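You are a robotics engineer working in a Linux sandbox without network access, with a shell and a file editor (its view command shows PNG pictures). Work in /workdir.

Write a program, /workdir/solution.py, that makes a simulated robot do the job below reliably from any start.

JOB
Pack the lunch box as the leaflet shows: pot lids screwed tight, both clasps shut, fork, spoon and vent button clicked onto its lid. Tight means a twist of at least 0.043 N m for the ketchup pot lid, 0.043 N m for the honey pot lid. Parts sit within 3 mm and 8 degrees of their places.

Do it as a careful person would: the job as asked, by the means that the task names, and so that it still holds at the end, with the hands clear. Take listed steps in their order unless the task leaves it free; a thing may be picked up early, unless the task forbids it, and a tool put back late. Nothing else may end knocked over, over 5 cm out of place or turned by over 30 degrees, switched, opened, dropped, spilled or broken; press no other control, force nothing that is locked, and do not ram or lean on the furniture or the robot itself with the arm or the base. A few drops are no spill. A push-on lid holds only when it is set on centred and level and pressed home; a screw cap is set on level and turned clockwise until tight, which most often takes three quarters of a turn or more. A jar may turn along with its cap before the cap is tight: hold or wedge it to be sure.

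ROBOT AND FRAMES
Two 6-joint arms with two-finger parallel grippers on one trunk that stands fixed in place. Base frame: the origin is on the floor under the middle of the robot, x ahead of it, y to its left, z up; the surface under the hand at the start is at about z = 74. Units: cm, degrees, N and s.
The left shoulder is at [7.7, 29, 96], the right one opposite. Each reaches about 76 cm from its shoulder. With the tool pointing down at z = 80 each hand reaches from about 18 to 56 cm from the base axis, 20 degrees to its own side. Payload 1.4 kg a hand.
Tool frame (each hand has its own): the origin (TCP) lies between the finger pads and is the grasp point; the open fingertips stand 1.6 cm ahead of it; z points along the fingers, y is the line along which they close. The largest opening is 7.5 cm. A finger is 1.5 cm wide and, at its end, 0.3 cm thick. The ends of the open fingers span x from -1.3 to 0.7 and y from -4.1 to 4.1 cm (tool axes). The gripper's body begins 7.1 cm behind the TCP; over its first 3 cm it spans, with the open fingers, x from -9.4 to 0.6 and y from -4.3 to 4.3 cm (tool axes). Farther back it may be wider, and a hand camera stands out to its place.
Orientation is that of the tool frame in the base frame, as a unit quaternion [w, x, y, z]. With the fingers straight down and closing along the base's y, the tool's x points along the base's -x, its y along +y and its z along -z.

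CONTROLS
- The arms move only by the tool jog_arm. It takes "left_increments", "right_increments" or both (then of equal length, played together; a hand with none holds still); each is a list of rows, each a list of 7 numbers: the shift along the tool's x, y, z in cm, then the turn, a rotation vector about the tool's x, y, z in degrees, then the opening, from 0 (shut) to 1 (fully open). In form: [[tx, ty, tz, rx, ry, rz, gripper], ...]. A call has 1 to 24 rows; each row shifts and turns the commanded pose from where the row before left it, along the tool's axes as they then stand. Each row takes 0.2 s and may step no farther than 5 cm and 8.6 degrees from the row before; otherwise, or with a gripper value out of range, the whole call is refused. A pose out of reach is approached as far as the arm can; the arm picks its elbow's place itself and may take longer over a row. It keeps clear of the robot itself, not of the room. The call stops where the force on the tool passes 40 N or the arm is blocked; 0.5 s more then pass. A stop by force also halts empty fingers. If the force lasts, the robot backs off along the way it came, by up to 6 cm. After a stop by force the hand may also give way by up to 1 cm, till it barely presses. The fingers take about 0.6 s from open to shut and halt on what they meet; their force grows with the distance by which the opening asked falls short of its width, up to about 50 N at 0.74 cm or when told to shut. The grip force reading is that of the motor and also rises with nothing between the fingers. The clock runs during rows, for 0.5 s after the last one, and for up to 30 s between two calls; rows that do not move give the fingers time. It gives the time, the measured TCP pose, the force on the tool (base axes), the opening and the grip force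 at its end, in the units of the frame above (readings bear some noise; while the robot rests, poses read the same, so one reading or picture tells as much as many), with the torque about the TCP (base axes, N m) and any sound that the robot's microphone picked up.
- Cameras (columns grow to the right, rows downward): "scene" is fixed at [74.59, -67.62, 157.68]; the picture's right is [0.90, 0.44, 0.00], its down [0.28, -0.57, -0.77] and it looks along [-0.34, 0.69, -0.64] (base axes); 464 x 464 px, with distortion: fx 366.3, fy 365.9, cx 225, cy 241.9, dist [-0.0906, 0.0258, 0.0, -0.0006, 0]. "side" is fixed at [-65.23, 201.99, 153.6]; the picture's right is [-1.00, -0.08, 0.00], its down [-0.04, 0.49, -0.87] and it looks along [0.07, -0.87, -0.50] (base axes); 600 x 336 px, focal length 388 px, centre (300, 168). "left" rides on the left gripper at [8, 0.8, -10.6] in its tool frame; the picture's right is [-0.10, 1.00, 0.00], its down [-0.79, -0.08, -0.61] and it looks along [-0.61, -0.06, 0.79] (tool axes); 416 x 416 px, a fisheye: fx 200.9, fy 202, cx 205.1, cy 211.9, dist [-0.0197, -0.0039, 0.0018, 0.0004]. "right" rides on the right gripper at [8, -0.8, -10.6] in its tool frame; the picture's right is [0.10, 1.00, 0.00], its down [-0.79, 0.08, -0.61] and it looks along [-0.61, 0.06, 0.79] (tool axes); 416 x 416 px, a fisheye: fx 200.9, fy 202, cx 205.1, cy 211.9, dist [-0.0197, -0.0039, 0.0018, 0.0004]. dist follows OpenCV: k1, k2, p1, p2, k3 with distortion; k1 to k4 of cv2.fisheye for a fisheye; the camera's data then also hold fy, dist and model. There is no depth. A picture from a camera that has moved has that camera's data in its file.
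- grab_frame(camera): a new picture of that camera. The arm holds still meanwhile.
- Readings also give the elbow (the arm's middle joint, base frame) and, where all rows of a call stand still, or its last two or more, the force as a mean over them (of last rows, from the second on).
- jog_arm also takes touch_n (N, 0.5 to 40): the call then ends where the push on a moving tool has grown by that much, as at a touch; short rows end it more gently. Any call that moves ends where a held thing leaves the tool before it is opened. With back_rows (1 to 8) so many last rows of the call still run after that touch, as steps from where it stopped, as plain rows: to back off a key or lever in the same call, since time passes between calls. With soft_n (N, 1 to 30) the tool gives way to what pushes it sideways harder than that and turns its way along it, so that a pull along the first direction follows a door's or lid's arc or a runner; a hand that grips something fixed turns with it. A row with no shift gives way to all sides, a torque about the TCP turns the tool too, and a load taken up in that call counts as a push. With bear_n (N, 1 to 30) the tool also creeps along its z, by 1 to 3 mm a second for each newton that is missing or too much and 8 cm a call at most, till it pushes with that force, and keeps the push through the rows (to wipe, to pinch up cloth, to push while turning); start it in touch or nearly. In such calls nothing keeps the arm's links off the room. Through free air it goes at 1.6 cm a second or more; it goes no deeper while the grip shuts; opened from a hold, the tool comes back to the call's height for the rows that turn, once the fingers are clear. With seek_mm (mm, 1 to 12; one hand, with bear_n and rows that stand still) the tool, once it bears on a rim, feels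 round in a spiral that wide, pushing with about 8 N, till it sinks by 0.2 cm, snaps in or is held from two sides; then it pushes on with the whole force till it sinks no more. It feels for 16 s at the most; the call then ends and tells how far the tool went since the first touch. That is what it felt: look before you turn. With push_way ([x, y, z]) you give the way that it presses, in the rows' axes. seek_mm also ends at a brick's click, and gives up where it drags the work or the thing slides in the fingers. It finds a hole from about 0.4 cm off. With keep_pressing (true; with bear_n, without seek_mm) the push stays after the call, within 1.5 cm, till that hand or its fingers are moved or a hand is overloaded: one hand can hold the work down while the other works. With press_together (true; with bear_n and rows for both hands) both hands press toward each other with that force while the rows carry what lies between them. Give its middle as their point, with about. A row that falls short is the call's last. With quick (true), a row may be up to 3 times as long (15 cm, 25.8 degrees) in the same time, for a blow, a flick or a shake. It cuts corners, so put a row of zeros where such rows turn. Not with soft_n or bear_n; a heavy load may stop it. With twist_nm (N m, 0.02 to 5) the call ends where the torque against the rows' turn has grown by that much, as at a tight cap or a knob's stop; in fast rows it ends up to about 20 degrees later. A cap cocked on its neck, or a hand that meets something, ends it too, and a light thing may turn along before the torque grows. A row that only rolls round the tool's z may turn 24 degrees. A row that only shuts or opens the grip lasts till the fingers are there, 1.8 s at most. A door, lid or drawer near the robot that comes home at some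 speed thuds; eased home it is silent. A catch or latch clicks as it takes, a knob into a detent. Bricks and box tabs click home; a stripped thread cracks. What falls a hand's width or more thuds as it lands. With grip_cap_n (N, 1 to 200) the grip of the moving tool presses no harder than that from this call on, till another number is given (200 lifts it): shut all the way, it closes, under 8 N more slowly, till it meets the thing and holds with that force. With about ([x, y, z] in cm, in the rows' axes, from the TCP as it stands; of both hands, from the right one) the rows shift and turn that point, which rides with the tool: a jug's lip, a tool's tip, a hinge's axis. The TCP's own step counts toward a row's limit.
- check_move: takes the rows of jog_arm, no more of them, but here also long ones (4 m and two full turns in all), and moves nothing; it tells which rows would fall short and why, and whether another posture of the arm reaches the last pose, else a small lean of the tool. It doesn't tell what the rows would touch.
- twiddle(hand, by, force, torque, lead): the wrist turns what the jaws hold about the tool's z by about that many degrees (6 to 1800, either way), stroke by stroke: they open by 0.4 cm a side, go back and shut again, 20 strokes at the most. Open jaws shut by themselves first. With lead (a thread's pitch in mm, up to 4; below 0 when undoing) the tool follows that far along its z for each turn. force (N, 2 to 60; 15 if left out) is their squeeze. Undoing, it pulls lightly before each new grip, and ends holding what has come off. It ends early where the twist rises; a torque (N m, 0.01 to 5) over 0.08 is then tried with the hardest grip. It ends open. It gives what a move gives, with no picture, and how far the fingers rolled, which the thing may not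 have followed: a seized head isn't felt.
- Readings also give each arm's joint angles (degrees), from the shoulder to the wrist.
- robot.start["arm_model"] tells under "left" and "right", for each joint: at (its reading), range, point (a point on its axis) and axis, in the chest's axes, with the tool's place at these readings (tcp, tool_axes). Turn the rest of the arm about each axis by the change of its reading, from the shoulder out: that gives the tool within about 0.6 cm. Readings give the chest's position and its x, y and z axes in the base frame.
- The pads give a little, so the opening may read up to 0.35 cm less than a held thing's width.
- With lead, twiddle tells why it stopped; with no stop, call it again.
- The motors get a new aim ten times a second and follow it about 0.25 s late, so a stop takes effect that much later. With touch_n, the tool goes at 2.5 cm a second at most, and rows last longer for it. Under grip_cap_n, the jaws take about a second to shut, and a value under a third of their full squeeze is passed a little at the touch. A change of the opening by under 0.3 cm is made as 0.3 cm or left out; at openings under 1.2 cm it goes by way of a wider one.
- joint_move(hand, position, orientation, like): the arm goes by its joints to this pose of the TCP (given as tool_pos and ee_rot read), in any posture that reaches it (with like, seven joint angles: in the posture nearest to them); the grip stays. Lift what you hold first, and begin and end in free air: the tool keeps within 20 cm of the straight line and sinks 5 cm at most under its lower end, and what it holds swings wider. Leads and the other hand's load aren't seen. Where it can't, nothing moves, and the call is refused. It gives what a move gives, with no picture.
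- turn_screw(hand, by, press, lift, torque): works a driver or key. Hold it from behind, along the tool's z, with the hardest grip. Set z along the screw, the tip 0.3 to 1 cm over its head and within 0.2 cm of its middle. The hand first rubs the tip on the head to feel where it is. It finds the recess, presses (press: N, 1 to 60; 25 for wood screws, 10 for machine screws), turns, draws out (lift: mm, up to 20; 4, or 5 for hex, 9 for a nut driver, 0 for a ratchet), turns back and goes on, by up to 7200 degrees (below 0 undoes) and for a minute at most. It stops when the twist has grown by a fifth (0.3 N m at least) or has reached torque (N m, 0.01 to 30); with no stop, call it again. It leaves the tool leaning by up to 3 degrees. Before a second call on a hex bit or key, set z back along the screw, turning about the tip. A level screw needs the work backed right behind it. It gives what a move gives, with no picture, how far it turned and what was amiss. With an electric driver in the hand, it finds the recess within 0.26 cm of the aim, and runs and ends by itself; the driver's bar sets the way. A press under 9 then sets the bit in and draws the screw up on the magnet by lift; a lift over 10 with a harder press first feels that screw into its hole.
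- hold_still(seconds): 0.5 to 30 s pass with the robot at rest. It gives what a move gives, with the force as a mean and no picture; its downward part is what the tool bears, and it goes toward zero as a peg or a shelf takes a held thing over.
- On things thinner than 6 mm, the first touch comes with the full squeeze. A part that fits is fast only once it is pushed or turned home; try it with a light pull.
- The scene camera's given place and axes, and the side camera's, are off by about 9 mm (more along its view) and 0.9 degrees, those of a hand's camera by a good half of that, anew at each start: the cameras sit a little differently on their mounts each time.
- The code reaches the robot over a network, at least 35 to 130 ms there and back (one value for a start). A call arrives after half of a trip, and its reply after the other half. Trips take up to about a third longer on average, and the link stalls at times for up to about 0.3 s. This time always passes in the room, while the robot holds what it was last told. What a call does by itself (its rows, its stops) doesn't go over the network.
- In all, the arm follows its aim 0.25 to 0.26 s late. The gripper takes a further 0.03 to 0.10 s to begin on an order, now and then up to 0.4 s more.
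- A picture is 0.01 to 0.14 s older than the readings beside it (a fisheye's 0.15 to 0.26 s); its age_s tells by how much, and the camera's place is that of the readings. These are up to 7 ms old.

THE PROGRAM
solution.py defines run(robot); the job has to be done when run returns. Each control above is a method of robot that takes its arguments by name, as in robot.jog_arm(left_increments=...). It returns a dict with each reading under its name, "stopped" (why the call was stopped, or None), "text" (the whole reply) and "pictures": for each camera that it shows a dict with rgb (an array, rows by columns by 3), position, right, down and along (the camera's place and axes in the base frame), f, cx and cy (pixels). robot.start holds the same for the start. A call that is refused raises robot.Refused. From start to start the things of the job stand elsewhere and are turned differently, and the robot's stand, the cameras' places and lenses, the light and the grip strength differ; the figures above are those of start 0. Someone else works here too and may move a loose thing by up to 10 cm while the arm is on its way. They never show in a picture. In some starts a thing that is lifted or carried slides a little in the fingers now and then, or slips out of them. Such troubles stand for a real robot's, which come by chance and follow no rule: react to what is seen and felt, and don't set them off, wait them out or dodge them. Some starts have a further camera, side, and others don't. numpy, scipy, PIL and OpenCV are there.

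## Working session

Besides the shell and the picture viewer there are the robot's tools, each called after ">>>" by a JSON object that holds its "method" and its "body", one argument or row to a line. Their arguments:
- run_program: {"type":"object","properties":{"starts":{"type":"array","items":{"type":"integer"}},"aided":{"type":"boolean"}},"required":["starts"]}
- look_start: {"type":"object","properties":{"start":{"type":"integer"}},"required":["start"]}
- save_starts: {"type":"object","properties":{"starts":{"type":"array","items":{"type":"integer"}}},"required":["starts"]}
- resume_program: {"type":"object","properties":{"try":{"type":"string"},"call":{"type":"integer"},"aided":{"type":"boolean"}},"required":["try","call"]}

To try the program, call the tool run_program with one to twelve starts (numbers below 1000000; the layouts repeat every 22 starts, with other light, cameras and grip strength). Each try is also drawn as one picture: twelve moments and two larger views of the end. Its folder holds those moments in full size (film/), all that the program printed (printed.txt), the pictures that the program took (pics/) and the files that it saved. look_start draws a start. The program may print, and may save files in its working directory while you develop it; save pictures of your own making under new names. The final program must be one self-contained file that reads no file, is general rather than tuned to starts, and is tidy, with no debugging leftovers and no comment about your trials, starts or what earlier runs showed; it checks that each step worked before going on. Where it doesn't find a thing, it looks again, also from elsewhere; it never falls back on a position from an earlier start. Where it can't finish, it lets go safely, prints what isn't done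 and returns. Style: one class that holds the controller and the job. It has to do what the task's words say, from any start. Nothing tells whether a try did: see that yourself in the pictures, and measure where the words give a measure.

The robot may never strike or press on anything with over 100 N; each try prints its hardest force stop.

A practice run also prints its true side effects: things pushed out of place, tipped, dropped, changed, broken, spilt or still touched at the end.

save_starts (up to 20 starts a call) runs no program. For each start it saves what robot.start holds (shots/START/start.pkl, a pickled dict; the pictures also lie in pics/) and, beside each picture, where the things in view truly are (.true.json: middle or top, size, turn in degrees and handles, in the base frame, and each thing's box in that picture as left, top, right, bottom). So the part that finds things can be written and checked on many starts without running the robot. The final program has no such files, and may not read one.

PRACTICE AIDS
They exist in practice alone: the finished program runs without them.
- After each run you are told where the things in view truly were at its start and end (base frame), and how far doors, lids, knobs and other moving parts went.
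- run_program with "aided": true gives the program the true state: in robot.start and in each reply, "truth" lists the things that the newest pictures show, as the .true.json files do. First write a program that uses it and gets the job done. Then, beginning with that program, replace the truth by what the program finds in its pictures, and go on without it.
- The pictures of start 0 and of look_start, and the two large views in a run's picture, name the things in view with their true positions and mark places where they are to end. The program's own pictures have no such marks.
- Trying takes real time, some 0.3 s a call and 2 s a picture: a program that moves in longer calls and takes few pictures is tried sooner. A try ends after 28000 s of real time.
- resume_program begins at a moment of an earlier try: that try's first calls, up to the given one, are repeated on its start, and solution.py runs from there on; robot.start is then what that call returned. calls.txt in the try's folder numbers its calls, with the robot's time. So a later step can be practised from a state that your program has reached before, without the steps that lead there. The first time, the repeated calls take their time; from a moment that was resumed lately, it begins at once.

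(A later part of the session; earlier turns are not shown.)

```bash
cd /workdir && cat src/k_steps.py
```

```text
    # ------------------------------------------------------------ the steps of the job

    def bring_box(self):
        """Clears the way and slides the box to where both hands reach it well."""
        goal = self.workplace()
        self.note("GOAL", goal[:2, 3], heading(goal))
        if np.allclose(goal, self.box.T):
            self.station = goal
            return
        for part, spot in self.parking(goal):
            if spot.cost == np.inf:
                raise LookupError(f"there is no place for the {part.name}")
            self.set_aside(part, spot)
        plan = self.pick(self.box, self.effort("box", goal, self.room("box", goal, self.things(self.box))))
        arm, end = plan.arm, goal @ inv(self.box.in_hand)
        self.go(arm, moved(self.tool(arm), 0.5 * Z), moved(end, 0.5 * Z), end, pace=1.0)
        self.release(arm, 1.5)
        self.box.T = pose((*self.box.T[:2, 3], MAT), heading(self.box.T) * Z)
        self.rise(arm, MAT + 9)
        self.loosen_box(1.0, 4)
        self.seen_box(self.look(arm))
        self.note("box at", gap(self.box.T, goal))
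        self.station = self.box.T

    def fetch(self, step):
        """Takes up the part for a step, by way of a free place if no one hand can do it all."""
        part, spot, _ = self.choose(step)
        part.step, room = step, self.seat_room(step)
        if spot:
            self.set_aside(part, spot)
        plan = self.pick(part, self.seating(step, self.box.T, room))
        self.lift(plan.arm)
        plan.room = room[plan.grip, plan.put]
        plan.efforts = self.effort(step.name, self.box.T @ step.place, room)[plan.side, plan.grip]
        return plan

    def pack(self, step):
        """Puts a step's part in its place, and takes it up again for as long as it is seen to sit badly."""
        if not self.lid_on and (self.station is None or norm(gap(self.box.T, self.station)[:2]) > 3):
            self.bring_box()
            save(self, "box")
        bias = np.zeros(3)
        for tries_left in (2, 1, 0):
            plan = self.fetch(step)
            arm, part = plan.arm, plan.arm.held
            place = step.place @ holds(step.name).turns[plan.put]
            if step.on:
                place[:2, 3] += (self.named(step.on)[0].packed - place)[:2, 3] * (1 if step.way == "screw" else 0.6)
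            getattr(self, step.way)(arm, moved(place, step.drop * Z + bias), plan)
            self.note("put", self.astray(arm, place), arm.q[2], plan.room)
            self.release(arm, plan.room)
            part.packed = place
            self.rise(arm, MAT + max(7.5, place[2, 3] + 5))
            support = self.inspect(part, self.look(arm), self.look_across(arm, part))
            miss = gap(part.packed, step.place @ holds(step.name).turns[plan.put])
            if step.way == "slot":  # the walls leave it no play lengthwise
                miss[1], part.packed[1, 3] = 0.4 * miss[1], 0
            fault = max(norm(miss[:2]) / 0.23, abs(miss[2]) / 0.3, norm(miss[3:5]) / (0.8 if step.way == "cover" else 6),
                        abs(miss[5]) / 5 * (KINDS[step.name].period > 0), (1 - support) / (0.4 if step.way == "slot" else 0.6))
            self.note("END", step.name, fault, miss, *true_local(self, step.name))
            if fault < 1 or not tries_left or step.on or self.plan(part, self.seating(step, self.box.T, self.seat_room(step))).cost > 30:
                break
            if step.way == "lay":
                bias[:2] -= 0.5 * np.clip(miss[:2], -0.4, 0.4)
        self.steps.pop(0)
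        if fault > 1.3:
            self.doubtful.append(step.name)
        if step.way == "cover":
            self.lid_on = [solid(carry(step.place, body.points), body.colour) for body in [LID_PLATE] + LID_BODIES[1:]]

    def look_across(self, arm, part):
        """A picture of a part just put down, with the hand swung a quarter turn about it."""
        T = moved(self.tool(arm), Z)
        T = turned(T, carry(inv(T), self.where(part)[:3, 3]), -np.copysign(80, arm.q[5] * SIDE[arm.hand]))
        return self.look_from(arm, self.within_reach(arm, T, 40))

    def bring(self, arm, place):
        """Carries the held part to over its place; gives the tool pose that puts it there."""
        for _ in range(3):
            expected = self.box.T @ place @ inv(arm.held.in_hand)
            self.travel(arm, moved(expected, max(7 - place[2, 3], 2.8) * Z))
            goal = self.sighted(arm, place, 0.12)
            if norm(gap(goal, expected)[:2]) < 1.2:
                break
        return goal

    def aligned(self, arm, place, goal, height):
        """Lines the held part up over its place, at the height where it begins to enter; gives the goal anew."""
        foot = arm.held.in_hand[:3, 3]
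        self.poise(arm, moved(goal, height * Z), foot, 0.06, 0.55)
        if self.above(arm, goal, foot) < height:
            self.sink(arm, moved(goal, (height + 0.4) * Z), foot)
        goal = self.sighted(arm, place, 0.03)
        self.trim(arm, moved(goal, height * Z), arm.held.in_hand[:3, 3], 0.035)
        self.note("aligned", self.astray(arm, place))
        return goal

    def lay(self, arm, place, plan):
        goal = moved(self.bring(arm, place), 0.12 * Z)
        if arm.held.step.on:  # the fingers go no deeper than planned and barely open, or they would wedge in the cup
            goal[2, 3], plan.room = (self.seen @ place @ holds(arm.held.name).grips[plan.grip])[2, 3] + 0.1, 0
        foot = arm.held.in_hand[:3, 3]
        self.poise(arm, goal, foot, 0.08, by=[moved(goal, max(6 - place[2, 3], 1.5) * Z)])
        self.sink(arm, goal, foot)
        self.trim(arm, goal, foot, 0.06)

    def slot(self, arm, place, plan):
        """A divider is as long as the box is wide, so it passes the rim askew and is turned square over the ribs."""
        goal = self.bring(arm, place)
        for shift in DITHER:
            foot = arm.held.in_hand[:3, 3]
            self.poise(arm, moved(goal, RIB_TOP * Z), foot, 0.12, 1.6)
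            askew = turned(moved(goal, (RIB_TOP + 0.5) * Z), foot, -np.copysign(22, arm.q[5] * SIDE[arm.hand]))
            self.trim(arm, askew, foot, 0.08)
            self.note("askew", self.astray(arm, place))
            if self.sink(arm, askew, foot) < 0.25:
                self.note("under rim", self.astray(arm, place))
                self.trim(arm, moved(goal, RIB_TOP * Z), foot, 0.07)
                goal, foot = self.sighted(arm, place, 0.03), arm.held.in_hand[:3, 3]
                aim = moved(goal, self.seen[:3, 0] * shift[0])
                self.trim(arm, moved(aim, RIB_TOP * Z), foot, 0.035)
                self.note("aligned", self.astray(arm, place))
                if abs(self.astray(arm, place)[5]) < 1.2 and self.sink(arm, moved(aim, (RIB_TOP - 0.6) * Z), foot, 3) < 0.3:
                    self.note("rib", self.astray(arm, place))
                    self.go(arm, moved(goal, -0.1 * Z), pace=0.7)
                    return
            self.note("stuck", self.astray(arm, place))
            self.go(arm, moved(self.tool(arm), 2.0 * Z), pace=0.7)
            goal = self.sighted(arm, place, 0.12)
        raise LookupError("the divider does not go into its place")

    def insert(self, arm, place, goal, height, rim):
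        """Lowers the held part into its seat; while it stays up on a rim, lifts it and aims a little differently."""
        for shift in DITHER:
            goal = moved(self.aligned(arm, moved(place, shift), goal, height), -self.seen[:3, :3] @ shift)
            foot = arm.held.in_hand[:3, 3]
            self.sink(arm, moved(goal, self.seen[:3, :3] @ shift - 0.05 * Z), foot, 4)
            self.note("sunk", self.astray(arm, place))
            if self.above(arm, goal, foot) < rim:
                return goal
            self.go(arm, moved(self.tool(arm), 1.0 * Z), pace=0.6, rest=0)
        raise LookupError(f"the {arm.held.name} does not go into its place")

    def seat(self, arm, place, plan):
        goal = self.bring(arm, place)
        self.go(arm, moved(goal, 5.5 * Z), pace=1.3, rest=0)
        self.insert(arm, place, goal, 0.55, 0.3)

    def screw(self, arm, place, plan):
        """Turns the lid on stroke by stroke, bearing down so that the pot holds still, until the twist has risen."""
        self.insert(arm, moved(place, THREAD * Z), self.bring(arm, moved(place, THREAD * Z)), 0.8, 0.4)
        lid, foot = arm.held, arm.held.in_hand[:3, 3]
        free = np.roll(plan.efforts < plan.efforts[plan.put] + 3, -plan.put)
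        behind, ahead = (TURN_STEP * int(np.cumprod(run[:6]).sum()) for run in (free[1:], free[:0:-1]))
        start, wound, twists = 0, 0, []
        while wound < 1100 and (wound < 540 or min(twists[-2:]) < np.mean(sorted(twists)[:2]) + 0.05):
            centre = moved(self.seen @ place, THREAD * (1 - 0.7 * min(wound / 300, 1)) * Z)
            if wound:
                self.grip(arm, KINDS[lid.name].width + 0.6)
                self.send((arm, self.led(arm, self.arc(arm, centre, -ahead, start))), rest=1)
                self.note("back", self.astray(arm, place))
                self.grip(arm, 0, KINDS[lid.name].squeeze, rest=4)
            path = self.arc(arm, centre, start, -ahead)
            aims = self.led(arm, path[:1] * 2 + path)
            self.send((arm, [aim + self.strain(arm, aim, -min(7 + 8 * k, 15) * Z, foot) for k, aim in enumerate(aims)]))
            wound += start + ahead
            twists.append(self.reply[arm.hand + "_torque"][2])
            self.note("stroke", wound, self.astray(arm, place), arm.width, arm.force, twists[-1])
            self.send((arm, np.linspace(arm.aim, aims[-1], 3)[1:]), rest=0)
            start = min(behind, 120 - ahead)

    def arc(self, arm, centre, start, end):
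        """Joint angles that turn the held part about its upright axis."""
        path = [self.joints(arm, centre @ pose(turn=angle * Z) @ inv(arm.held.in_hand))
                for angle in np.linspace(start, end, int(abs(end - start) / 6.5) + 2)]
        if any(q is None for q in path):
            raise LookupError("a place is out of reach")
        return path

    def press_home(self, arm, force):
        """Pushes down harder and harder, up to a force, and eases off."""
        q = arm.q.copy()
        if not self.push(arm, [*np.linspace(4, force, 7), force, force], TIP * Z):
            self.note("press", gap(self.tool(arm), true_tool(arm.hand, q, arm.way, self.errors(arm))), arm.force)
            self.push(arm, (force / 2, 0, 0), TIP * Z, q)

    def cover(self, arm, place, plan):
        """The lid hides most of the box under it, so the box is first sighted with the lid held to one side."""
        aside = -11 * self.box.T[:3, 1] * np.sign(self.box.T[0, 1])
        self.travel(arm, moved(self.box.T @ place @ inv(arm.held.in_hand), aside + 2.6 * Z))
        goal = self.sighted(arm, place, 0.12)
        self.go(arm, moved(goal, 2.2 * Z), pace=2, rest=0)
        self.insert(arm, place, goal, 0.6, 0.35)
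        self.press_home(arm, 22)

    def click(self, arm, place, plan):
        goal = self.bring(arm, place)
        for _ in range(3):
            goal = self.insert(arm, place, goal, 0.75, 0.38)
            self.press_home(arm, 29)
            if self.above(arm, goal, arm.held.in_hand[:3, 3]) < 0.25:
                return

    # ------------------------------------------------------------ the clasps

    def clasp_end(self, arm):
        return int(np.sign(self.box.T[1, 0])) * SIDE[arm.hand]

    def at_clasp(self, arm, axes, radius, angle):
        """The tool pose with the shut fingers' tip at a radius and an angle about the hinge of the arm's clasp."""
        tip = carry(self.box.T @ clasp_frame(self.clasp_end(arm), angle), radius * X)
        return pose(tip - axes @ (TIP * Z), axes)

    def clasp_axes(self, arm):
        """The easiest way for the hand to lean so that its fingers point at the clasp from outside."""
        def awkward(yaw, roll, pitch):
            axes = rot((wrapped(heading(self.box.T) + 90, 180) + yaw) * Z) @ rot(-roll * SIDE[arm.hand] * X) \
                @ tool_axes(0, pitch)
            joints = [self.joints(arm, self.at_clasp(arm, axes, *at), 6) for at in ((4.5, -15), (2.4, 85), (7, 50))]
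            if any(q is None for q in joints):
                return np.inf, axes
            return (max(65 - min(q[2] for q in joints), 0) / 15) ** 2 + (yaw / 20) ** 2 + (pitch / 20) ** 2 \
                + ((roll - 58) / 12) ** 2, axes
        cost, axes = min((awkward(yaw, roll, pitch) for yaw in (-20, -10, 0, 10, 20) for roll in (46, 52, 58)
                          for pitch in (0, 10, 20, 30)), key=lambda way: way[0])
        if cost == np.inf:
            raise RuntimeError("a clasp is out of reach")
        return axes

    def swing(self, leans, places, pace):
        """Takes the fingertips of both hands through the same places about their clasps' hinges."""
        return self.send(*[self.route(arm, [self.at_clasp(arm, axes, *at) for at in places], pace)
                           for arm, axes in zip(self.arms, leans)], grip_cap_n=10)

    def clasp_angle(self, view, end):
        """How far a clasp is raised, by a picture."""
        view = Record(**{**vars(view), "blockers": own_body(view) + [(body, self.box.T) for body in [BOX_SHELL] + self.lid_on]})
        return max(np.linspace(CLASP_OPEN, CLASP_SHUT, 13), key=lambda angle: rating(
            fit([(view, clasp(end, angle))], self.box.T, (0.08, 0.08, 0.05, 0.1, 0.1, 0.2), (3, 2))))

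    def shut_clasps(self):
        """Swings both clasps up and pushes them home against each other, so that the box stays put."""
        leans, clicks = [self.clasp_axes(arm) for arm in self.arms], self.clicks
        for arm, axes in zip(self.arms, leans):
            arm.opening, arm.home = 0, False
            self.travel(arm, self.at_clasp(arm, axes, 7, 50))
            self.seen_box(self.look(arm))
        self.swing(leans, [(4.6, 0), (4.2, -18)], 1.5)
        for arm, axes in zip(self.arms, leans):
            self.note("under", gap(self.tool(arm), self.at_clasp(arm, axes, 4.2, -18)), arm.q)
        self.swing(leans, [(2.5, -27)] + [(2.35, angle) for angle in range(-10, 80, 17)], 0.7)
        for force in (4, 8, 12, 16, 20, 24, 28, 31):
            stopped = self.send(*[(arm, [self.bearing(
                arm, self.joints(arm, self.at_clasp(arm, axes, 2.3, 81)),
                force * (-self.clasp_end(arm) * self.box.T[:3, 0] - 0.2 * Z), TIP * Z)]) for arm, axes in zip(self.arms, leans)])
            if stopped or self.clicks >= clicks + 2:
                break
        for arm, axes in zip(self.arms, leans):
            self.note("shove", force, gap(self.tool(arm), self.at_clasp(arm, axes, 2.3, 81)), arm.force)
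        self.send(*[(arm, np.linspace(arm.aim, arm.q, 4)[1:]) for arm in self.arms], rest=0)
        self.swing(leans, [(4.5, 50), (7, 50)], 1.5)
        self.clasps = {1: CLASP_SHUT, -1: CLASP_SHUT}
        self.loosen_box(0.6, 3)
        for arm in self.arms:
            view = self.look(arm)
            self.seen_box(view)
            self.clasps[self.clasp_end(arm)] = self.clasp_angle(view, self.clasp_end(arm))
            self.note("shut", view.support, self.clasps, self.clicks - clicks, view=view)
        if self.clicks >= clicks + 2:
            self.clasps = {1: CLASP_SHUT, -1: CLASP_SHUT}
        if min(self.clasps.values()) < CLASP_SHUT:
            raise LookupError("a clasp is still open")
```

```bash
cd /workdir && cat src/e_see.py src/f_views.py src/g_survey.py src/h_find.py
```

```text
    # ------------------------------------------------------------ seeing

    def look(self, arm):
        picture = self.robot.grab_frame(camera=arm.hand)["pictures"][arm.hand]
        view = make_view(picture, np.eye(4), arm.gains)
        view.held = arm.held and (arm.held.name, arm.held.in_hand)
        view.arm, view.q, view.way, view.width = arm, arm.q.copy(), arm.way.copy(), arm.width
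        return self.placed(view)

    def placed(self, view):
        """Gives a view its camera's pose, by the present calibration."""
        view.tool = true_tool(view.arm.hand, view.q, view.way, self.errors(view.arm))
        view.T = view.tool @ view.arm.mount
        view.blockers = own_body(view)
        if view.held:
            view.blockers += [(body, view.tool @ view.held[1]) for body in KINDS[view.held[0]].bodies]
        return view

    def fit_mount(self, arm, views):
        """Finds how the camera sits on the hand from where it sees the fingers."""
        built = nominal_mount(arm.hand)
        lever = shifted_origin(-built[:3, 3])
        sights = [(Record(**{**vars(view), "T": built, "blockers": []}), gripper(round(view.width, 1)))
                  for view in views]
        found = fit(sights, np.eye(4), lever @ np.diag(MOUNT_SPREAD ** 2) @ lever.T, (16, 10, 6, 4, 3, 2, 2))
        arm.mount = inv(found.T) @ built
        return found

    def box_doubt(self, view):
        """How the unknowns shift the box in a view, and how far off it may therefore be seen."""
        lever = shifted_origin(self.box.T[:3, 3] - view.tool[:3, 3])
        slope = np.zeros((6, len(self.doubt)))
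        slope[:, view.arm.slots] = -lever @ error_slopes(view.arm.hand, view.q, view.way)
        slope[:, -6:] = np.eye(6)
        return slope, slope @ self.doubt @ slope.T + lever @ np.diag(POSE_NOISE ** 2) @ lever.T

    def learn(self, view, found):
        """Lets a fit of the box improve both the arm's calibration and the box's pose."""
        slope, spread = self.box_doubt(view)
        gain = self.doubt @ slope.T @ np.linalg.inv(spread)
        step = gain @ gap(found.T, self.box.T)
        self.doubt -= gain @ (spread - found.cov) @ gain.T
        self.state += step[:-6]
        self.box.T = nudged(self.box.T, step[-6:])
    def over(self, arm, point, turn=0.0, pitch=0.0):
        """Tool axes above a point, turned and pitched from the way the arm reaches out to it."""
        return tool_axes(np.degrees(np.arctan2(point[1] - 30 * SIDE[arm.hand], point[0] - 6)) + turn, pitch)

    def within_reach(self, arm, T, elbow=26):
        """T, drawn back toward the shoulder as far as the arm needs."""
        inward = unit(np.r_[(6, 30 * SIDE[arm.hand]) - T[:2, 3], 0])
        for back in np.arange(0, 40, 1.0):
            q = self.joints(arm, moved(T, back * inward), 2)
            if q is not None and q[2] > elbow:
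                return moved(T, back * inward)
        raise RuntimeError("a place is out of reach")

    def vantage(self, arm, point, distance, turn=0.0, pitch=10.0):
        """A tool pose from which the camera sees the point clear of the fingers."""
        axes = self.over(arm, point, turn, pitch)
        return self.within_reach(arm, pose(point - axes @ (CAMERA_AT + distance * unit(Z - 0.25 * X)), axes), 45)

    def home(self, arm):
        return pose((25, 38 * SIDE[arm.hand], 99), tool_axes(0, 0))

    def retire(self, arm):
        if not arm.home:
            self.travel(arm, self.home(arm))
            arm.home = True

    def use(self, arm):
        """Clears the table of the other arm."""
        self.retire(self.arms[arm is self.arms[0]])
        arm.home = False
    # ------------------------------------------------------------ the first survey

    def balance(self, arm, views):
        """Takes the camera's colour cast out of its pictures, and finds its mount."""
        mean = np.mean([view.picture["rgb"][view.valid].mean(0) for view in views], 0)
        arm.gains = np.array([0.98, 1.0, 0.885]) * mean[1] / mean
        for view in views:
            view.gains = np.float32(arm.gains)
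        self.fit_mount(arm, views)
        for view in views:
            self.placed(view)

    def spot_box(self, views):
        """The box's rough pose, up to a half turn; None if it does not show."""
        teal = mapper(views, MAT + 3)(lambda view: tint(view, "teal")) > 0.5
        patch = largest_patch(cv2.morphologyEx(np.uint8(teal), cv2.MORPH_OPEN, np.ones((9, 9))))
        return pose((*patch[0], MAT), patch[1] * Z) if patch and patch[2] > 18 and patch[3] > 10 else None

    def loosen_box(self, shift=3.0, turn=6.0):
        """Forgets exactly where the box stands."""
        self.doubt[-6:] = self.doubt[:, -6:] = 0
        self.doubt[-6:, -6:] = np.diag([shift, shift, 0.02, 0.05, 0.05, turn]) ** 2

    def sight_box(self, view):
        """Fits the box in a view and learns from it; gives its pose as seen from there, or None."""
        spread = self.box_doubt(self.placed(view))[1]
        view.blockers += [(body, self.where(lid)) for lid in self.named("box lid") for body in [LID_PLATE]
                          if lid.packed is not None and not self.lid_on]
        sights, start = [(view, self.box_bodies() + self.lid_on)], self.box.T
        unsure = np.sqrt(np.diag(spread)[:2])
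        if norm(unsure) > 1.5:
            shares = np.linspace(-1, 1, 3 if unsure.max() < 7 else 7)
            trials = [fit(sights, moved(start, (i * unsure[0], j * unsure[1], 0)), spread, (24, 16, 10, 6, 3), start)
                      for i in shares for j in shares]
            start = max(trials, key=lambda found: found.support * found.count).T
        reaches = (16, 12, 8, 6, 4, 3, 2, 2) if norm(unsure) > 0.5 else (5, 3, 2, 2)
        found = fit(sights, start, spread, reaches, self.box.T)
        view.support = found.support, found.count
        if found.support < (0.6 if norm(unsure) > 0.5 else 0.42) or found.count < 40:
            hidden = norm(unsure) < 0.5 and found.count <= 90 * found.support
            return self.box.T if hidden else None
        from_tool = inv(view.tool) @ found.T
        self.learn(view, found)
        return self.placed(view).tool @ from_tool

    def box_bodies(self):
        return [BOX_SHELL] + BOX_LUGS + clasp(1, self.clasps[1]) + clasp(-1, self.clasps[-1])

    def calibrate(self, views):
        """Learns the arms' errors from views of the box, the nearest first."""
        views = sorted(views, key=lambda view: norm(view.T[:3, 3] - self.box.T[:3, 3]))
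        for shift in (4.0, 1.0):
            self.doubt = np.diag(np.r_[ERRORS_SPREAD.ravel(), ERRORS_SPREAD.ravel(), np.ones(6)] ** 2)
            self.loosen_box(shift)
            missed = [view for view in views if self.sight_box(view) is None]
            missed = [view for view in missed if self.sight_box(view) is None]
        for view in views:
            self.placed(view)
        return len(missed) < len(views) / 3

    def overview(self, arm):
        """Pictures of the table from high over the arm's side of it."""
        side, views = SIDE[arm.hand], []
        for x, y, turn, pitch in ((34, 40, -10, 0), (51, 43, -15, 14), (54, 28, 0, 18), (47, 10, 0, 14), (35, 10, 10, 0)):
            place = (x, y * side, 97)
            self.glide(arm, self.within_reach(arm, pose(place, self.over(arm, place, turn * side, pitch)), 45))
            views.append(self.look(arm))
        return views

    def circle_box(self, arm):
        """Pictures of the box from postures as different as may be."""
        views = []
        for distance, turn, pitch in ((25, -45, 20), (21, 10, 24), (28, 60, 8), (23, -5, 2)):
            T = self.vantage(arm, self.box.T[:3, 3] + 3 * Z, distance, turn * SIDE[arm.hand], pitch)
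            self.glide(arm, self.within_reach(arm, moved(T, max(86 - T[2, 3], 0) * Z), 45))
            views.append(self.look(arm))
        return views

    def sweep_mat(self, arm):
        """Pictures of the arm's half of the mat from nearer by, from other places each time."""
        views, side = [], SIDE[arm.hand]
        shift = (0, 5, -5)[self.sweeps // 2 % 3]
        self.sweeps += 1
        for along, ahead in ((37, 9), (21, 9), (5, 9), (5, -9), (21, -9), (37, -9)):
            point = self.mat[:3, 3] + rot((heading(self.mat) - 90) * Z) @ (ahead, side * (along + shift), 1)
            T = self.vantage(arm, point, 22, 4 * shift * side, 4 + 0.7 * max(point[0] - 38, 0))
            T = moved(T, (max(ROBOT_FRONT + 6 - T[0, 3], 0), 0, max(87 - T[2, 3], 0)))
            self.glide(arm, self.within_reach(arm, T, 45))
            views.append(self.look(arm))
        self.glide(arm, self.home(arm))
        return views

    def survey(self):
        """Calibrates both arms and finds the mat, the box and the parts."""
        self.send(*[self.route(arm, [self.home(arm)], 4.5) for arm in self.arms])
        wide, near, spots = [], [], []
        for arm in self.arms[::-1]:
            views = self.overview(arm)
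            self.balance(arm, views)
            wide += views
            self.box.T = self.spot_box(views)
            if self.box.T is None:
                raise LookupError("the box is not to be seen")
            spots.append(self.box.T[:3, 3])
            near += self.circle_box(arm)
            self.glide(arm, self.home(arm))
        self.box.T = pose(np.mean(spots, 0), self.box.T[:3, :3])
        if not self.calibrate(wide + near):
            raise LookupError("the pictures of the box do not agree")
        self.find_mat(wide + near)
        if self.ring_end(wide + near) < 0:
            self.box.T = self.box.T @ pose(turn=180 * Z)
        near.clear()
        names = [step.name for step in STEPS]
        parts = self.search(names, wide + self.sweep_mat(self.arms[0]) + self.sweep_mat(self.arms[1]))
        for part in parts:
            names.remove(part.name)
        if names:
            raise LookupError("not to be seen: " + ", ".join(names))
        first, second = (part.T for part in parts if part.name == "divider")
        self.parts = parts + [Record(name="rack", packed=None, step=None,
                                     T=pose((*(first + second)[:2, 3] / 2, MAT), heading(first) * Z))]

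    def look_again(self):
        """Finds the box and the loose parts anew, after something has moved."""
        views = []
        for arm in self.arms:
            views += self.overview(arm) + self.sweep_mat(arm)
        for view in sorted(views, key=lambda view: norm(view.T[:3, 3] - self.box.T[:3, 3]))[3::-1]:
            self.seen_box(view)
        loose = [part for part in self.loose() if part.name != "rack"]
        for found in self.search([part.name for part in loose], views):
            part = min((part for part in loose if part.name == found.name), key=lambda part: norm(gap(part.T, found.T)[:2]))
            self.note("again", part.name, gap(found.T, part.T), found.rating)
            part.T, loose = found.T, [other for other in loose if other is not part]
        for part in loose:
            self.note("missing", part.name, part.T[:3, 3])
            local = inv(self.box.T) @ part.T
            if part.step and beside("box", local[:3, 3]) < 0:
                part.packed = pose((*local[:2, 3], part.step.place[2, 3]), heading(local) * Z)

    def named(self, name):
        return [part for part in self.parts if part.name == name]

    def loose(self):
        return [part for part in self.parts if part.packed is None]
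    # ------------------------------------------------------------ finding the parts

    def find_mat(self, views):
        def beige(view):
            red, green, blue = channels(view)
            warmth = (red - blue) / (green + 1)
            return np.where((np.abs(warmth - 0.08) < 0.24) & (red > 0.85 * green), ramp(warmth, 0.0, 0.15), 0.5)
        found = candidates("mat", mapper(views, MAT)(beige), np.arange(78, 102, 0.5), 1)
        if not found:
            raise RuntimeError("the mat is not to be seen")
        self.mat = found[0]

    def off_mat(self, points):
        return beside("mat", carry(inv(self.mat), points))

    def ring_end(self, views):
        """Above zero if the rings lie toward the box's x, below zero if they lie the other way."""
        angles = np.radians(np.arange(0, 360, 10))
        circle = np.c_[np.cos(angles), np.sin(angles), 0 * angles]
        total = 0.0
        for view in views:
            eye = view.T[:3, 3]
            walls = [(body, self.box.T) for body in BOX_WALLS] + view.blockers
            for end in (1, -1):
                rings = carry(self.box.T, [np.concatenate([circle * radius + (7.8 * end, side, 0.6) for side in (3.6, -3.6)])
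                                           for radius in np.arange(1.7, 2.9, 0.1)])
                pixels = project(view, rings)
                free = np.min([entry(body, T, eye, unit(rings[6] - eye)) for body, T in walls], 0) > norm(rings[6] - eye)
                shade = np.log(sample(channels(view)[1], pixels) + 5)
                ridge = np.minimum(np.abs(np.diff(shade, 2, 0)).sum(0), 0.6)[free & in_picture(view, pixels[6])]
                total += end * ridge.mean() if len(ridge) > 20 else 0
        return total

    def rests(self, name, T):
        """The poses in which a part may lie at T, flat or leaning on the mat's edge, and how unsure each is."""
        level = pose((*T[:2, 3], 0), heading(T) * Z)
        if name == "divider":
            return [(moved(level, (MAT + 0.5) * Z), np.array([1, 1, 0.15, 0.5, 0.5, 8]))]
        points, planes = carry(level, sole(name)), []
        outside = self.off_mat(points)
        rows = np.c_[np.ones(len(points)), (points - level[:3, 3])[:, :2]]
        for edge in (0, 0.8, -0.8):
            ground = np.where(outside < edge, MAT, TABLE)
            plane = ground[0] * X if np.ptp(ground) == 0 else linprog(X, -rows, -ground, bounds=(None, None)).x
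            if all(norm((plane - other) * (1, 8, 8)) > 0.5 for other in planes):
                planes.append(plane)
        return [(pose((*T[:2, 3], z), rot(np.degrees([dy, -dx, 0])) @ level[:3, :3]),
                 np.array([1, 1, 0.2, 5, 5, 8] if np.hypot(dx, dy) > 0.01 else [1, 1, 0.1, 0.5, 0.5, 8]))
                for z, dx, dy in planes if np.hypot(dx, dy) < 0.7] or [(moved(level, MAT * Z), np.array([1, 1, 0.4, 5, 5, 8]))]

    def fit_lying(self, name, T, views, reaches):
        """Fits a part that lies near T, in whichever way of resting suits the pictures best."""
        sights = [(view, KINDS[name].bodies) for view in views]
        prior, spread = self.rests(name, T)[0]
        T = fit(sights, T, spread + (0, 0, 0.1, 0, 0, 0), reaches, prior).T
        found = max((fit(sights, prior, spread, (5, 3, 2, 2), bloom=BLOOM) for prior, spread in self.rests(name, T)), key=rating)
        found.T[2, 3] += max(TABLE - carry(found.T, sole(name))[:, 2].min(), 0)
        return found

    def showing(self, views, point, count):
        """The nearest views in which nothing known hides the point."""
        def shows(view):
            way = point - view.T[:3, 3]
            return in_picture(view, project(view, point[None]))[0] and all(
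                entry(body, T, view.T[:3, 3], unit(way)[None])[0] > norm(way) for body, T in view.blockers)
        return sorted(filter(shows, views), key=lambda view: norm(point - view.T[:3, 3]))[:count]

    def examine(self, name, T, views):
        """Fits a kind near T in several views, and rates how much it looks the part."""
        bodies = KINDS[name].bodies
        views = self.showing(views, carry(T, KINDS[name].size[2] * 0.7 * Z), 6)
        if len(views) < 2:
            return Record(name=name, T=T, rating=0.0, packed=None, step=None)
        T = self.fit_lying(name, T, views, (10, 7, 5, 3)).T
        ratings = [rating(fit([(view, bodies)], T, (0.12, 0.12, 0.05, 0.5, 0.5, 0.5), (3, 2))) for view in views]
        afloat = max(min(abs(T[2, 3] - prior[2, 3]) for prior, _ in self.rests(name, T)) - 0.2, 0)
        return Record(name=name, T=T, rating=np.mean(ratings) / (1 + (afloat / 0.7) ** 2), packed=None, step=None)

    def search(self, names, views):
        """Finds one part for each name, outside the box; the missing are left out."""
        level, found = None, []
        for view in views:
            self.placed(view).blockers.append((BOX_SHELL, self.box.T))
        for name in sorted(set(names), key=lambda name: KINDS[name].size[2]):
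            part = KINDS[name]
            if level != round(0.7 * part.size[2]):
                level = round(0.7 * part.size[2])
                average = mapper(views, MAT + level)
            votes = average(lambda view: tint(view, part.colour))
            angles = range(0, 180 if part.period else 1, 5)
            for T in candidates(name, votes, angles, 1 + 3 * names.count(name)):
                if self.off_mat(T[:3, 3]) < 16 and not overlaps(self.box, name, T):
                    found += [self.examine(name, self.rests(name, T)[0][0] @ pose(turn=turn * Z), views)
                              for turn in ((0, 180) if part.period == 360 else (0,))]
        self.found = found
        spots = []
        for part in sorted(found, key=lambda part: -part.rating):
            spot = next((spot for spot in spots if overlaps(next(iter(spot.values())), part.name, part.T)), None)
            if spot is None:
                spots.append({part.name: part})
            else:
                spot.setdefault(part.name, part)
        ratings = np.array([[spot[name].rating if name in spot else 0 for spot in spots] for name in names])
        return [spots[k][names[i]] for i, k in zip(*linear_sum_assignment(-ratings)) if ratings[i, k] > 0.25]
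```

```bash
cd /workdir && cat src/i_plan.py ex/rec.py ex/all.py
```

```text
    # ------------------------------------------------------------ planning

    def where(self, part):
        return part.T if part.packed is None else self.box.T @ part.packed

    def things(self, *but):
        """The names and poses of all known things, but for the given ones."""
        return [(part.name, self.where(part)) for part in (self.box, *self.parts)
                if not any(part is other for other in but)]

    def room(self, name, T, things):
        """For each hold of a part at T, how far the hand stays beside all that is as high as it is."""
        points = carry(T, holds(name).points)
        ahead, across, height = points[..., 0], np.abs(points[..., 1]), points[..., 2]
        robot = (ahead < 17.3) & (across < 42) & (height < 85) | (np.hypot(ahead - 6, across - 30) < 7)
        room = np.where(robot, -1.0, 1.5)
        low = height < MAT + 8.2
        points, least = points[low], room[low]
        depth = np.where(self.off_mat(points) < 0.2, MAT, TABLE) - points[:, 2]
        least[depth > -0.05] = 0.15
        least[(depth > 0.6) | (points[:, 2] < TABLE)] = -1
        for other, place in things:
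            if beside(other, carry(inv(place), T[:3, 3])) < 14 + KINDS[name].size[0] / 3:
                local = carry(inv(place), points)
                for item in KINDS[other].prisms:
                    under = local[:, 2] < item.size[2] + 0.1
                    away = rounded_distance(local[under] - item.at, item.size, item.corner)
                    least[under] = np.minimum(least[under], np.abs(away) - item.wall / 2 if item.wall else away)
        room[low] = least
        return room.min(-1)

    def effort(self, name, poses, room=1.5, grips=slice(None)):
        """How awkward each hold of a part at one or many poses is for each arm; infinite if it cannot be.

        The axes of the result are those of the poses, then arm, grip and turn.
        """
        tools, costs = poses[..., None, None, :, :] @ holds(name).tools[grips], []
        for arm in self.arms:
            low, high = (rough_joints(arm.hand, tools + np.outer((0, 0, lift, 0), (0, 0, 0, 1)), self.errors(arm))
                         for lift in (0, HOVER))
            cost = (np.maximum(62 - high[..., 2], 0) / 20) ** 2 + (np.maximum(np.abs(low[..., 5]) - 70, 0) / 40) ** 2 \
                + (low[..., 5] / 200) ** 2 + 0.25 / (np.maximum(room, 0) + 0.05) - 0.16 + holds(name).costs[grips, None] / 2
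            costs.append(np.where(allowed(low, 4) & allowed(high, 4) & (np.asarray(room) > 0.1), cost, np.inf))
        return np.stack(costs, -3)

    def seating(self, step, boxes, room):
        """The effort of putting a step's part in its place, for one or many poses of the box."""
        square = holds(step.name).square
        effort = np.full((*boxes.shape[:-2], 2, *room.shape), np.inf)
        effort[..., square, :] = step.care * self.effort(step.name, boxes @ moved(step.place, step.drop * Z),
                                                         room[square], square)
        if step.way == "screw":  # the hand needs play to turn it clockwise
            return np.max([np.roll(effort, k, -1) for k in range(4)], 0)
        return effort

    def seat_room(self, step):
        packed = [(other.name, self.box.T @ other.place) for other in STEPS[:[id(s) for s in STEPS].index(id(step))]
                  if not (step.way == "screw" and other.name == step.on)]
        return self.room(step.name, self.box.T @ moved(step.place, step.drop * Z), [("box", self.box.T)] + packed)

    def plan(self, part, putting):
        """The easiest way for one arm to take a part and put it down, given the effort of the latter."""
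        room = self.room(part.name, self.where(part), self.things(part))
        taking = self.effort(part.name, self.where(part), room)
        costs = taking.min(-1) + putting.min(-1)
        arm, grip = np.unravel_index(np.argmin(costs), costs.shape)
        take, put = np.argmin(taking[arm, grip]), np.argmin(putting[arm, grip])
        return Record(cost=costs[arm, grip], arm=self.arms[arm], side=arm, grip=grip, take=take, put=put, room=room[grip, take])

    def spot(self, part, step, box, keep_clear=(), patience=np.inf):
        """A free place on the mat where a part can be set down and from which it can go into the box.

        The latter counts for no more than `patience`.
        """
        name, kind = part.name, KINDS[part.name]
        things = self.things(part) + list(keep_clear)
        taking = self.effort(name, self.where(part), self.room(name, self.where(part), self.things(part))).min(-1)
        seating = self.seating(step, box, self.seat_room(step)).min(-1)
        poses = np.array([pose(turn=turn * Z) for turn in range(0, kind.period or 1, 30)])
        places = np.array([pose((x, y, 0)) for x in np.arange(-35, 36, 1.25) for y in np.arange(-15, 16, 1.25)])
        poses = (self.mat @ places[:, None] @ poses).reshape(-1, 4, 4)
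        base = footprint(name) * (0.65 if kind.size[0] > 11 else 1)
        poses = poses[self.off_mat(carry_all(poses, base)).max(-1) < -0.8 - min(kind.corner, 1.5)]
        space = np.minimum(spacing(name, poses, things), 4)
        poses, crowding = poses[space > 0.9], 3 / space[space > 0.9] ** 2
        best = Record(cost=np.inf)
        if not len(poses):
            return best

        def cost(effort, grips=slice(None)):
            there, onward = ((end[:, grips] + effort.min(-1)).min((-2, -1)) for end in (taking, seating))
            return there + np.minimum(onward, patience)
        few = np.unique([np.argsort(end)[:, :4] for end in (taking, seating)])
        costs = crowding + np.concatenate([cost(self.effort(name, batch, grips=few), few)
                                           for batch in np.array_split(poses, len(poses) // 200 + 1)])
        for k in np.argsort(costs)[:25]:
            if costs[k] < best.cost - 0.2:
                effort = self.effort(name, poses[k], self.room(name, poses[k], things))
                if cost(effort) + crowding[k] < best.cost:
                    best = Record(cost=cost(effort) + crowding[k], T=poses[k], effort=effort)
        return best

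    def choose(self, step):
        """The part for a step, the place it has to go by if one hand cannot do it all, and the effort."""
        seating = self.seating(step, self.box.T, self.seat_room(step))
        part = min((part for part in self.named(step.name) if part.step is None or part.step is step),
                   key=lambda part: (part.step is None, self.plan(part, seating).cost))
        cost = self.plan(part, seating).cost
        if cost > 2 * seating.min() + 3:
            spot = self.spot(part, step, self.box.T)
            if spot.cost + 2 < cost:
                return part, spot, spot.cost + HANDING_OVER
        return part, None, cost

    def parking(self, goal):
        """Yields each part that is in the box's way, the long ones first, with a place for it."""
        for part in sorted(self.loose(), key=lambda part: -KINDS[part.name].size[0]):
            if self.in_the_way(part, goal[None])[0]:
                step = next(step for step in STEPS if step.name == part.name)
                yield part, self.spot(part, step, goal, self.sweep(goal), 8)

    def rehearse(self, goal):
        """The effort of the whole job with the box at this place, by going through it in thought."""
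        box, parts = self.box, self.parts
        self.box, self.parts = Record(**vars(box)), [Record(**vars(part)) for part in parts]
        total = 0.0
        for part, spot in self.parking(goal):
            total += min(spot.cost, HOPELESS) + PARKING
            part.T = getattr(spot, "T", part.T)
        self.box.T = goal
        for step in self.steps:
            part, _, cost = self.choose(step)
            total += min(cost, HOPELESS)
            part.step, part.packed = step, step.place
        self.box, self.parts = box, parts
        return total

    def sweep(self, goal):
        return [("box", between(self.box.T, goal, part)) for part in np.linspace(0, 1, 6)]

    def in_the_way(self, part, goals):
        """Whether a part is in the box's way to each of the goals."""
        shares = np.linspace(0, 1, 5)[:, None, None, None]
        poses = shares * goals + (1 - shares) * self.box.T
        space = spacing("box", poses, [(part.name, part.T)])
        return (space.min(0) < np.minimum(space[0] - 0.3, 1.0)) | (space[-1] < np.minimum(space[0] - 0.3, 1.8))

    def workplace(self):
        """Where the box is best packed: in easy reach, with few parts to be moved aside or handed over."""
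        square = 90 * np.sign(heading(self.box.T))
        goals = np.array([pose((x, y, MAT), (square + turn) * Z) for x in np.arange(40, 53, 1.5)
                          for y in np.arange(-12, 13, 2) for turn in (-24, -12, 0, 12, 24)])
        goals = goals[self.off_mat(carry_all(goals, footprint("box") * (0.8, 1, 1))).max(-1) < -1.2]
        for part in self.loose():
            if part.name in ("rack", "divider"):
                goals = goals[~self.in_the_way(part, goals)]
        goals = np.concatenate([goals, [self.box.T]])
        costs = sum(PARKING * (3 if part.name == "box lid" else 1) * self.in_the_way(part, goals) for part in self.loose())
        taking = self.effort("box", self.box.T, self.room("box", self.box.T, self.things(self.box))).min(-1)
        costs = costs + np.r_[(taking + self.effort("box", goals[:-1]).min(-1)).min((1, 2)) / 2 + PARKING, 0]
        waiting = [part for part in self.parts if part.packed is None or part.step is self.steps[0]]
        for step in self.steps:
            part = waiting.pop([part.name for part in waiting].index(step.name))
            taking = self.effort(part.name, self.where(part), self.room(part.name, self.where(part), self.things(part))).min(-1)
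            room = self.seat_room(step)
            seating = np.concatenate([self.seating(step, batch, room).min(-1) for batch in np.array_split(goals, 6)])
            handed = min(taking.min(), 20) + seating.min((1, 2)) + HANDING_OVER * (3 if part.name == "box lid" else 1)
            costs = costs + np.minimum(np.minimum((taking + seating).min((1, 2)), handed), HOPELESS)
        trials = []
        while len(trials) < 10 and costs.min() < min([np.inf] + [total - 12 for total, _ in trials]):
            goal = goals[np.argmin(costs)]
            trials.append((self.rehearse(goal), goal))
            self.note("workplace", goal[:2, 3], heading(goal), costs.min(), trials[-1][0])
            costs[norm((goals - goal)[:, :2, 3]) + 14 * norm((goals - goal)[:, :2, 0]) < 4] = np.inf
        return min(trials, key=lambda trial: trial[0])[1]
import pickle,os,time,traceback
np.set_printoptions(precision=2,suppress=True,linewidth=200)
class Rec:
    """records calls for offline use"""
    def __init__(s,robot): s._r=robot; s.start=robot.start; s.Refused=robot.Refused; s.n=0; s.f=open('calls.pkl','wb'); s.truth=robot.start.get('truth'); pickle.dump(('start',{},robot.start),s.f)
    def __getattr__(s,name):
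        def call(**k):
            t=time.time(); r=getattr(s._r,name)(**k); s.n+=1; r['wall']=(t,time.time()-t)
            if r.get('truth'): s.truth=r['truth']
            snd=[l for l in r.get('text','').split('\n') if 'sound' in l.lower() or 'click' in l.lower() or 'thud' in l.lower() or 'out of reach' in l]
            if snd or r.get('stopped'): open('log.txt','a').write('#%d !! %s %s\n'%(s.n,snd,(r.get('stopped') or '')[:110]))
            pickle.dump((name,k,{a:b for a,b in r.items() if a!='pictures'}),s.f); s.f.flush(); return r
        return call
QUIET=[False]
def _fmt(a):
    if isinstance(a,np.ndarray): return '['+' '.join('%.2f'%x if abs(x)<10 else '%.1f'%x for x in a.ravel()).replace(' 0.',' .').replace('-0.','-.')+']'
    return '%.2f'%a if isinstance(a,(float,np.floating)) else str(a)
def note(self,*a,view=None,part=None):
    line='#%d '%self.robot.n+' '.join(map(_fmt,a))
    open('log.txt','a').write(line+'\n')
    if not QUIET[0]: print(line)
    if view is not None:
        pic=dict(view.picture); pic['rgb']=cv2.imencode('.png',pic['rgb'])[1]
        with open('views.pkl','ab') as f: pickle.dump(dict(n=self.robot.n,line=line,pic=pic,T=view.T,tool=view.tool,width=view.width,gains=view.arm.gains,part=part,things=self.things() if self.mat is not None else None,held=view.held),f)
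LunchPacker.note=note
def save(p,tag=''):
    pickle.dump({k:v for k,v in vars(p).items() if k not in('robot','found','reply')},open('state_%d.pkl'%p.robot.n,'wb')); open('log.txt','a').write('#%d SAVED %s\n'%(p.robot.n,tag))
    if not QUIET[0]: print('#%d saved'%p.robot.n,tag)
def load(p,run,n):
    vars(p).update(pickle.load(open('/workdir/runs/%s/state_%d.pkl'%(run,n),'rb'))); p.robot.n=n; [vars(p).pop(k,0) for k in ('screw','click')]
    p.steps=STEPS[len(STEPS)-len(p.steps):]
    for k in p.parts:
        if getattr(k,'step',None): k.step=next(s for s in STEPS if s.name==k.step.name and np.allclose(s.place,k.step.place,atol=.8))
def true_local(p,name):
    """pose of a thing in the box frame, by the truth"""
    name={'purple cup':'purple','pink cup':'pink','box lid':'box lid'}.get(name,name); tr=p.robot.truth or []; b=[t for t in tr if t['name']=='lunch box']
    if not b: return 'no truth'
    B=pose(np.subtract(b[0]['centre'],(0,0,2.8)),b[0]['yaw']*Z)
    return [np.r_[carry(inv(B),t['centre'])[:2],t['foot_top_z'][0]-B[2,3],wrapped(t['yaw']-b[0]['yaw']),t['tilt']] for t in tr if name in t['name'] and ('lid' in name or 'lid' not in t['name']) and norm(carry(inv(B),t['centre'])[:2])<13]
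def where(e): return ' < '.join('%s:%d'%(x.name,x.lineno) for x in traceback.extract_tb(e.__traceback__)[::-1][:5])
def guarded(f):
    def run(robot):
        robot=Rec(robot); p=LunchPacker(robot); t=time.time()
        try: f(p)
        except Exception as e:
            tb=traceback.extract_tb(e.__traceback__); open('log.txt','a').write('#%d EXC %r %s\n'%(robot.n,e,' < '.join('%s:%d'%(x.name,x.lineno) for x in tb[::-1][:6]))); print('EXC',repr(e)[:100])
        import resource; open('log.txt','a').write('wall %.0f cpu %.0f mem %d\n'%(time.time()-t,time.process_time(),resource.getrusage(0).ru_maxrss/1e3))
    return run
@guarded
def run(p):
    QUIET[0]=True; p.run()
```

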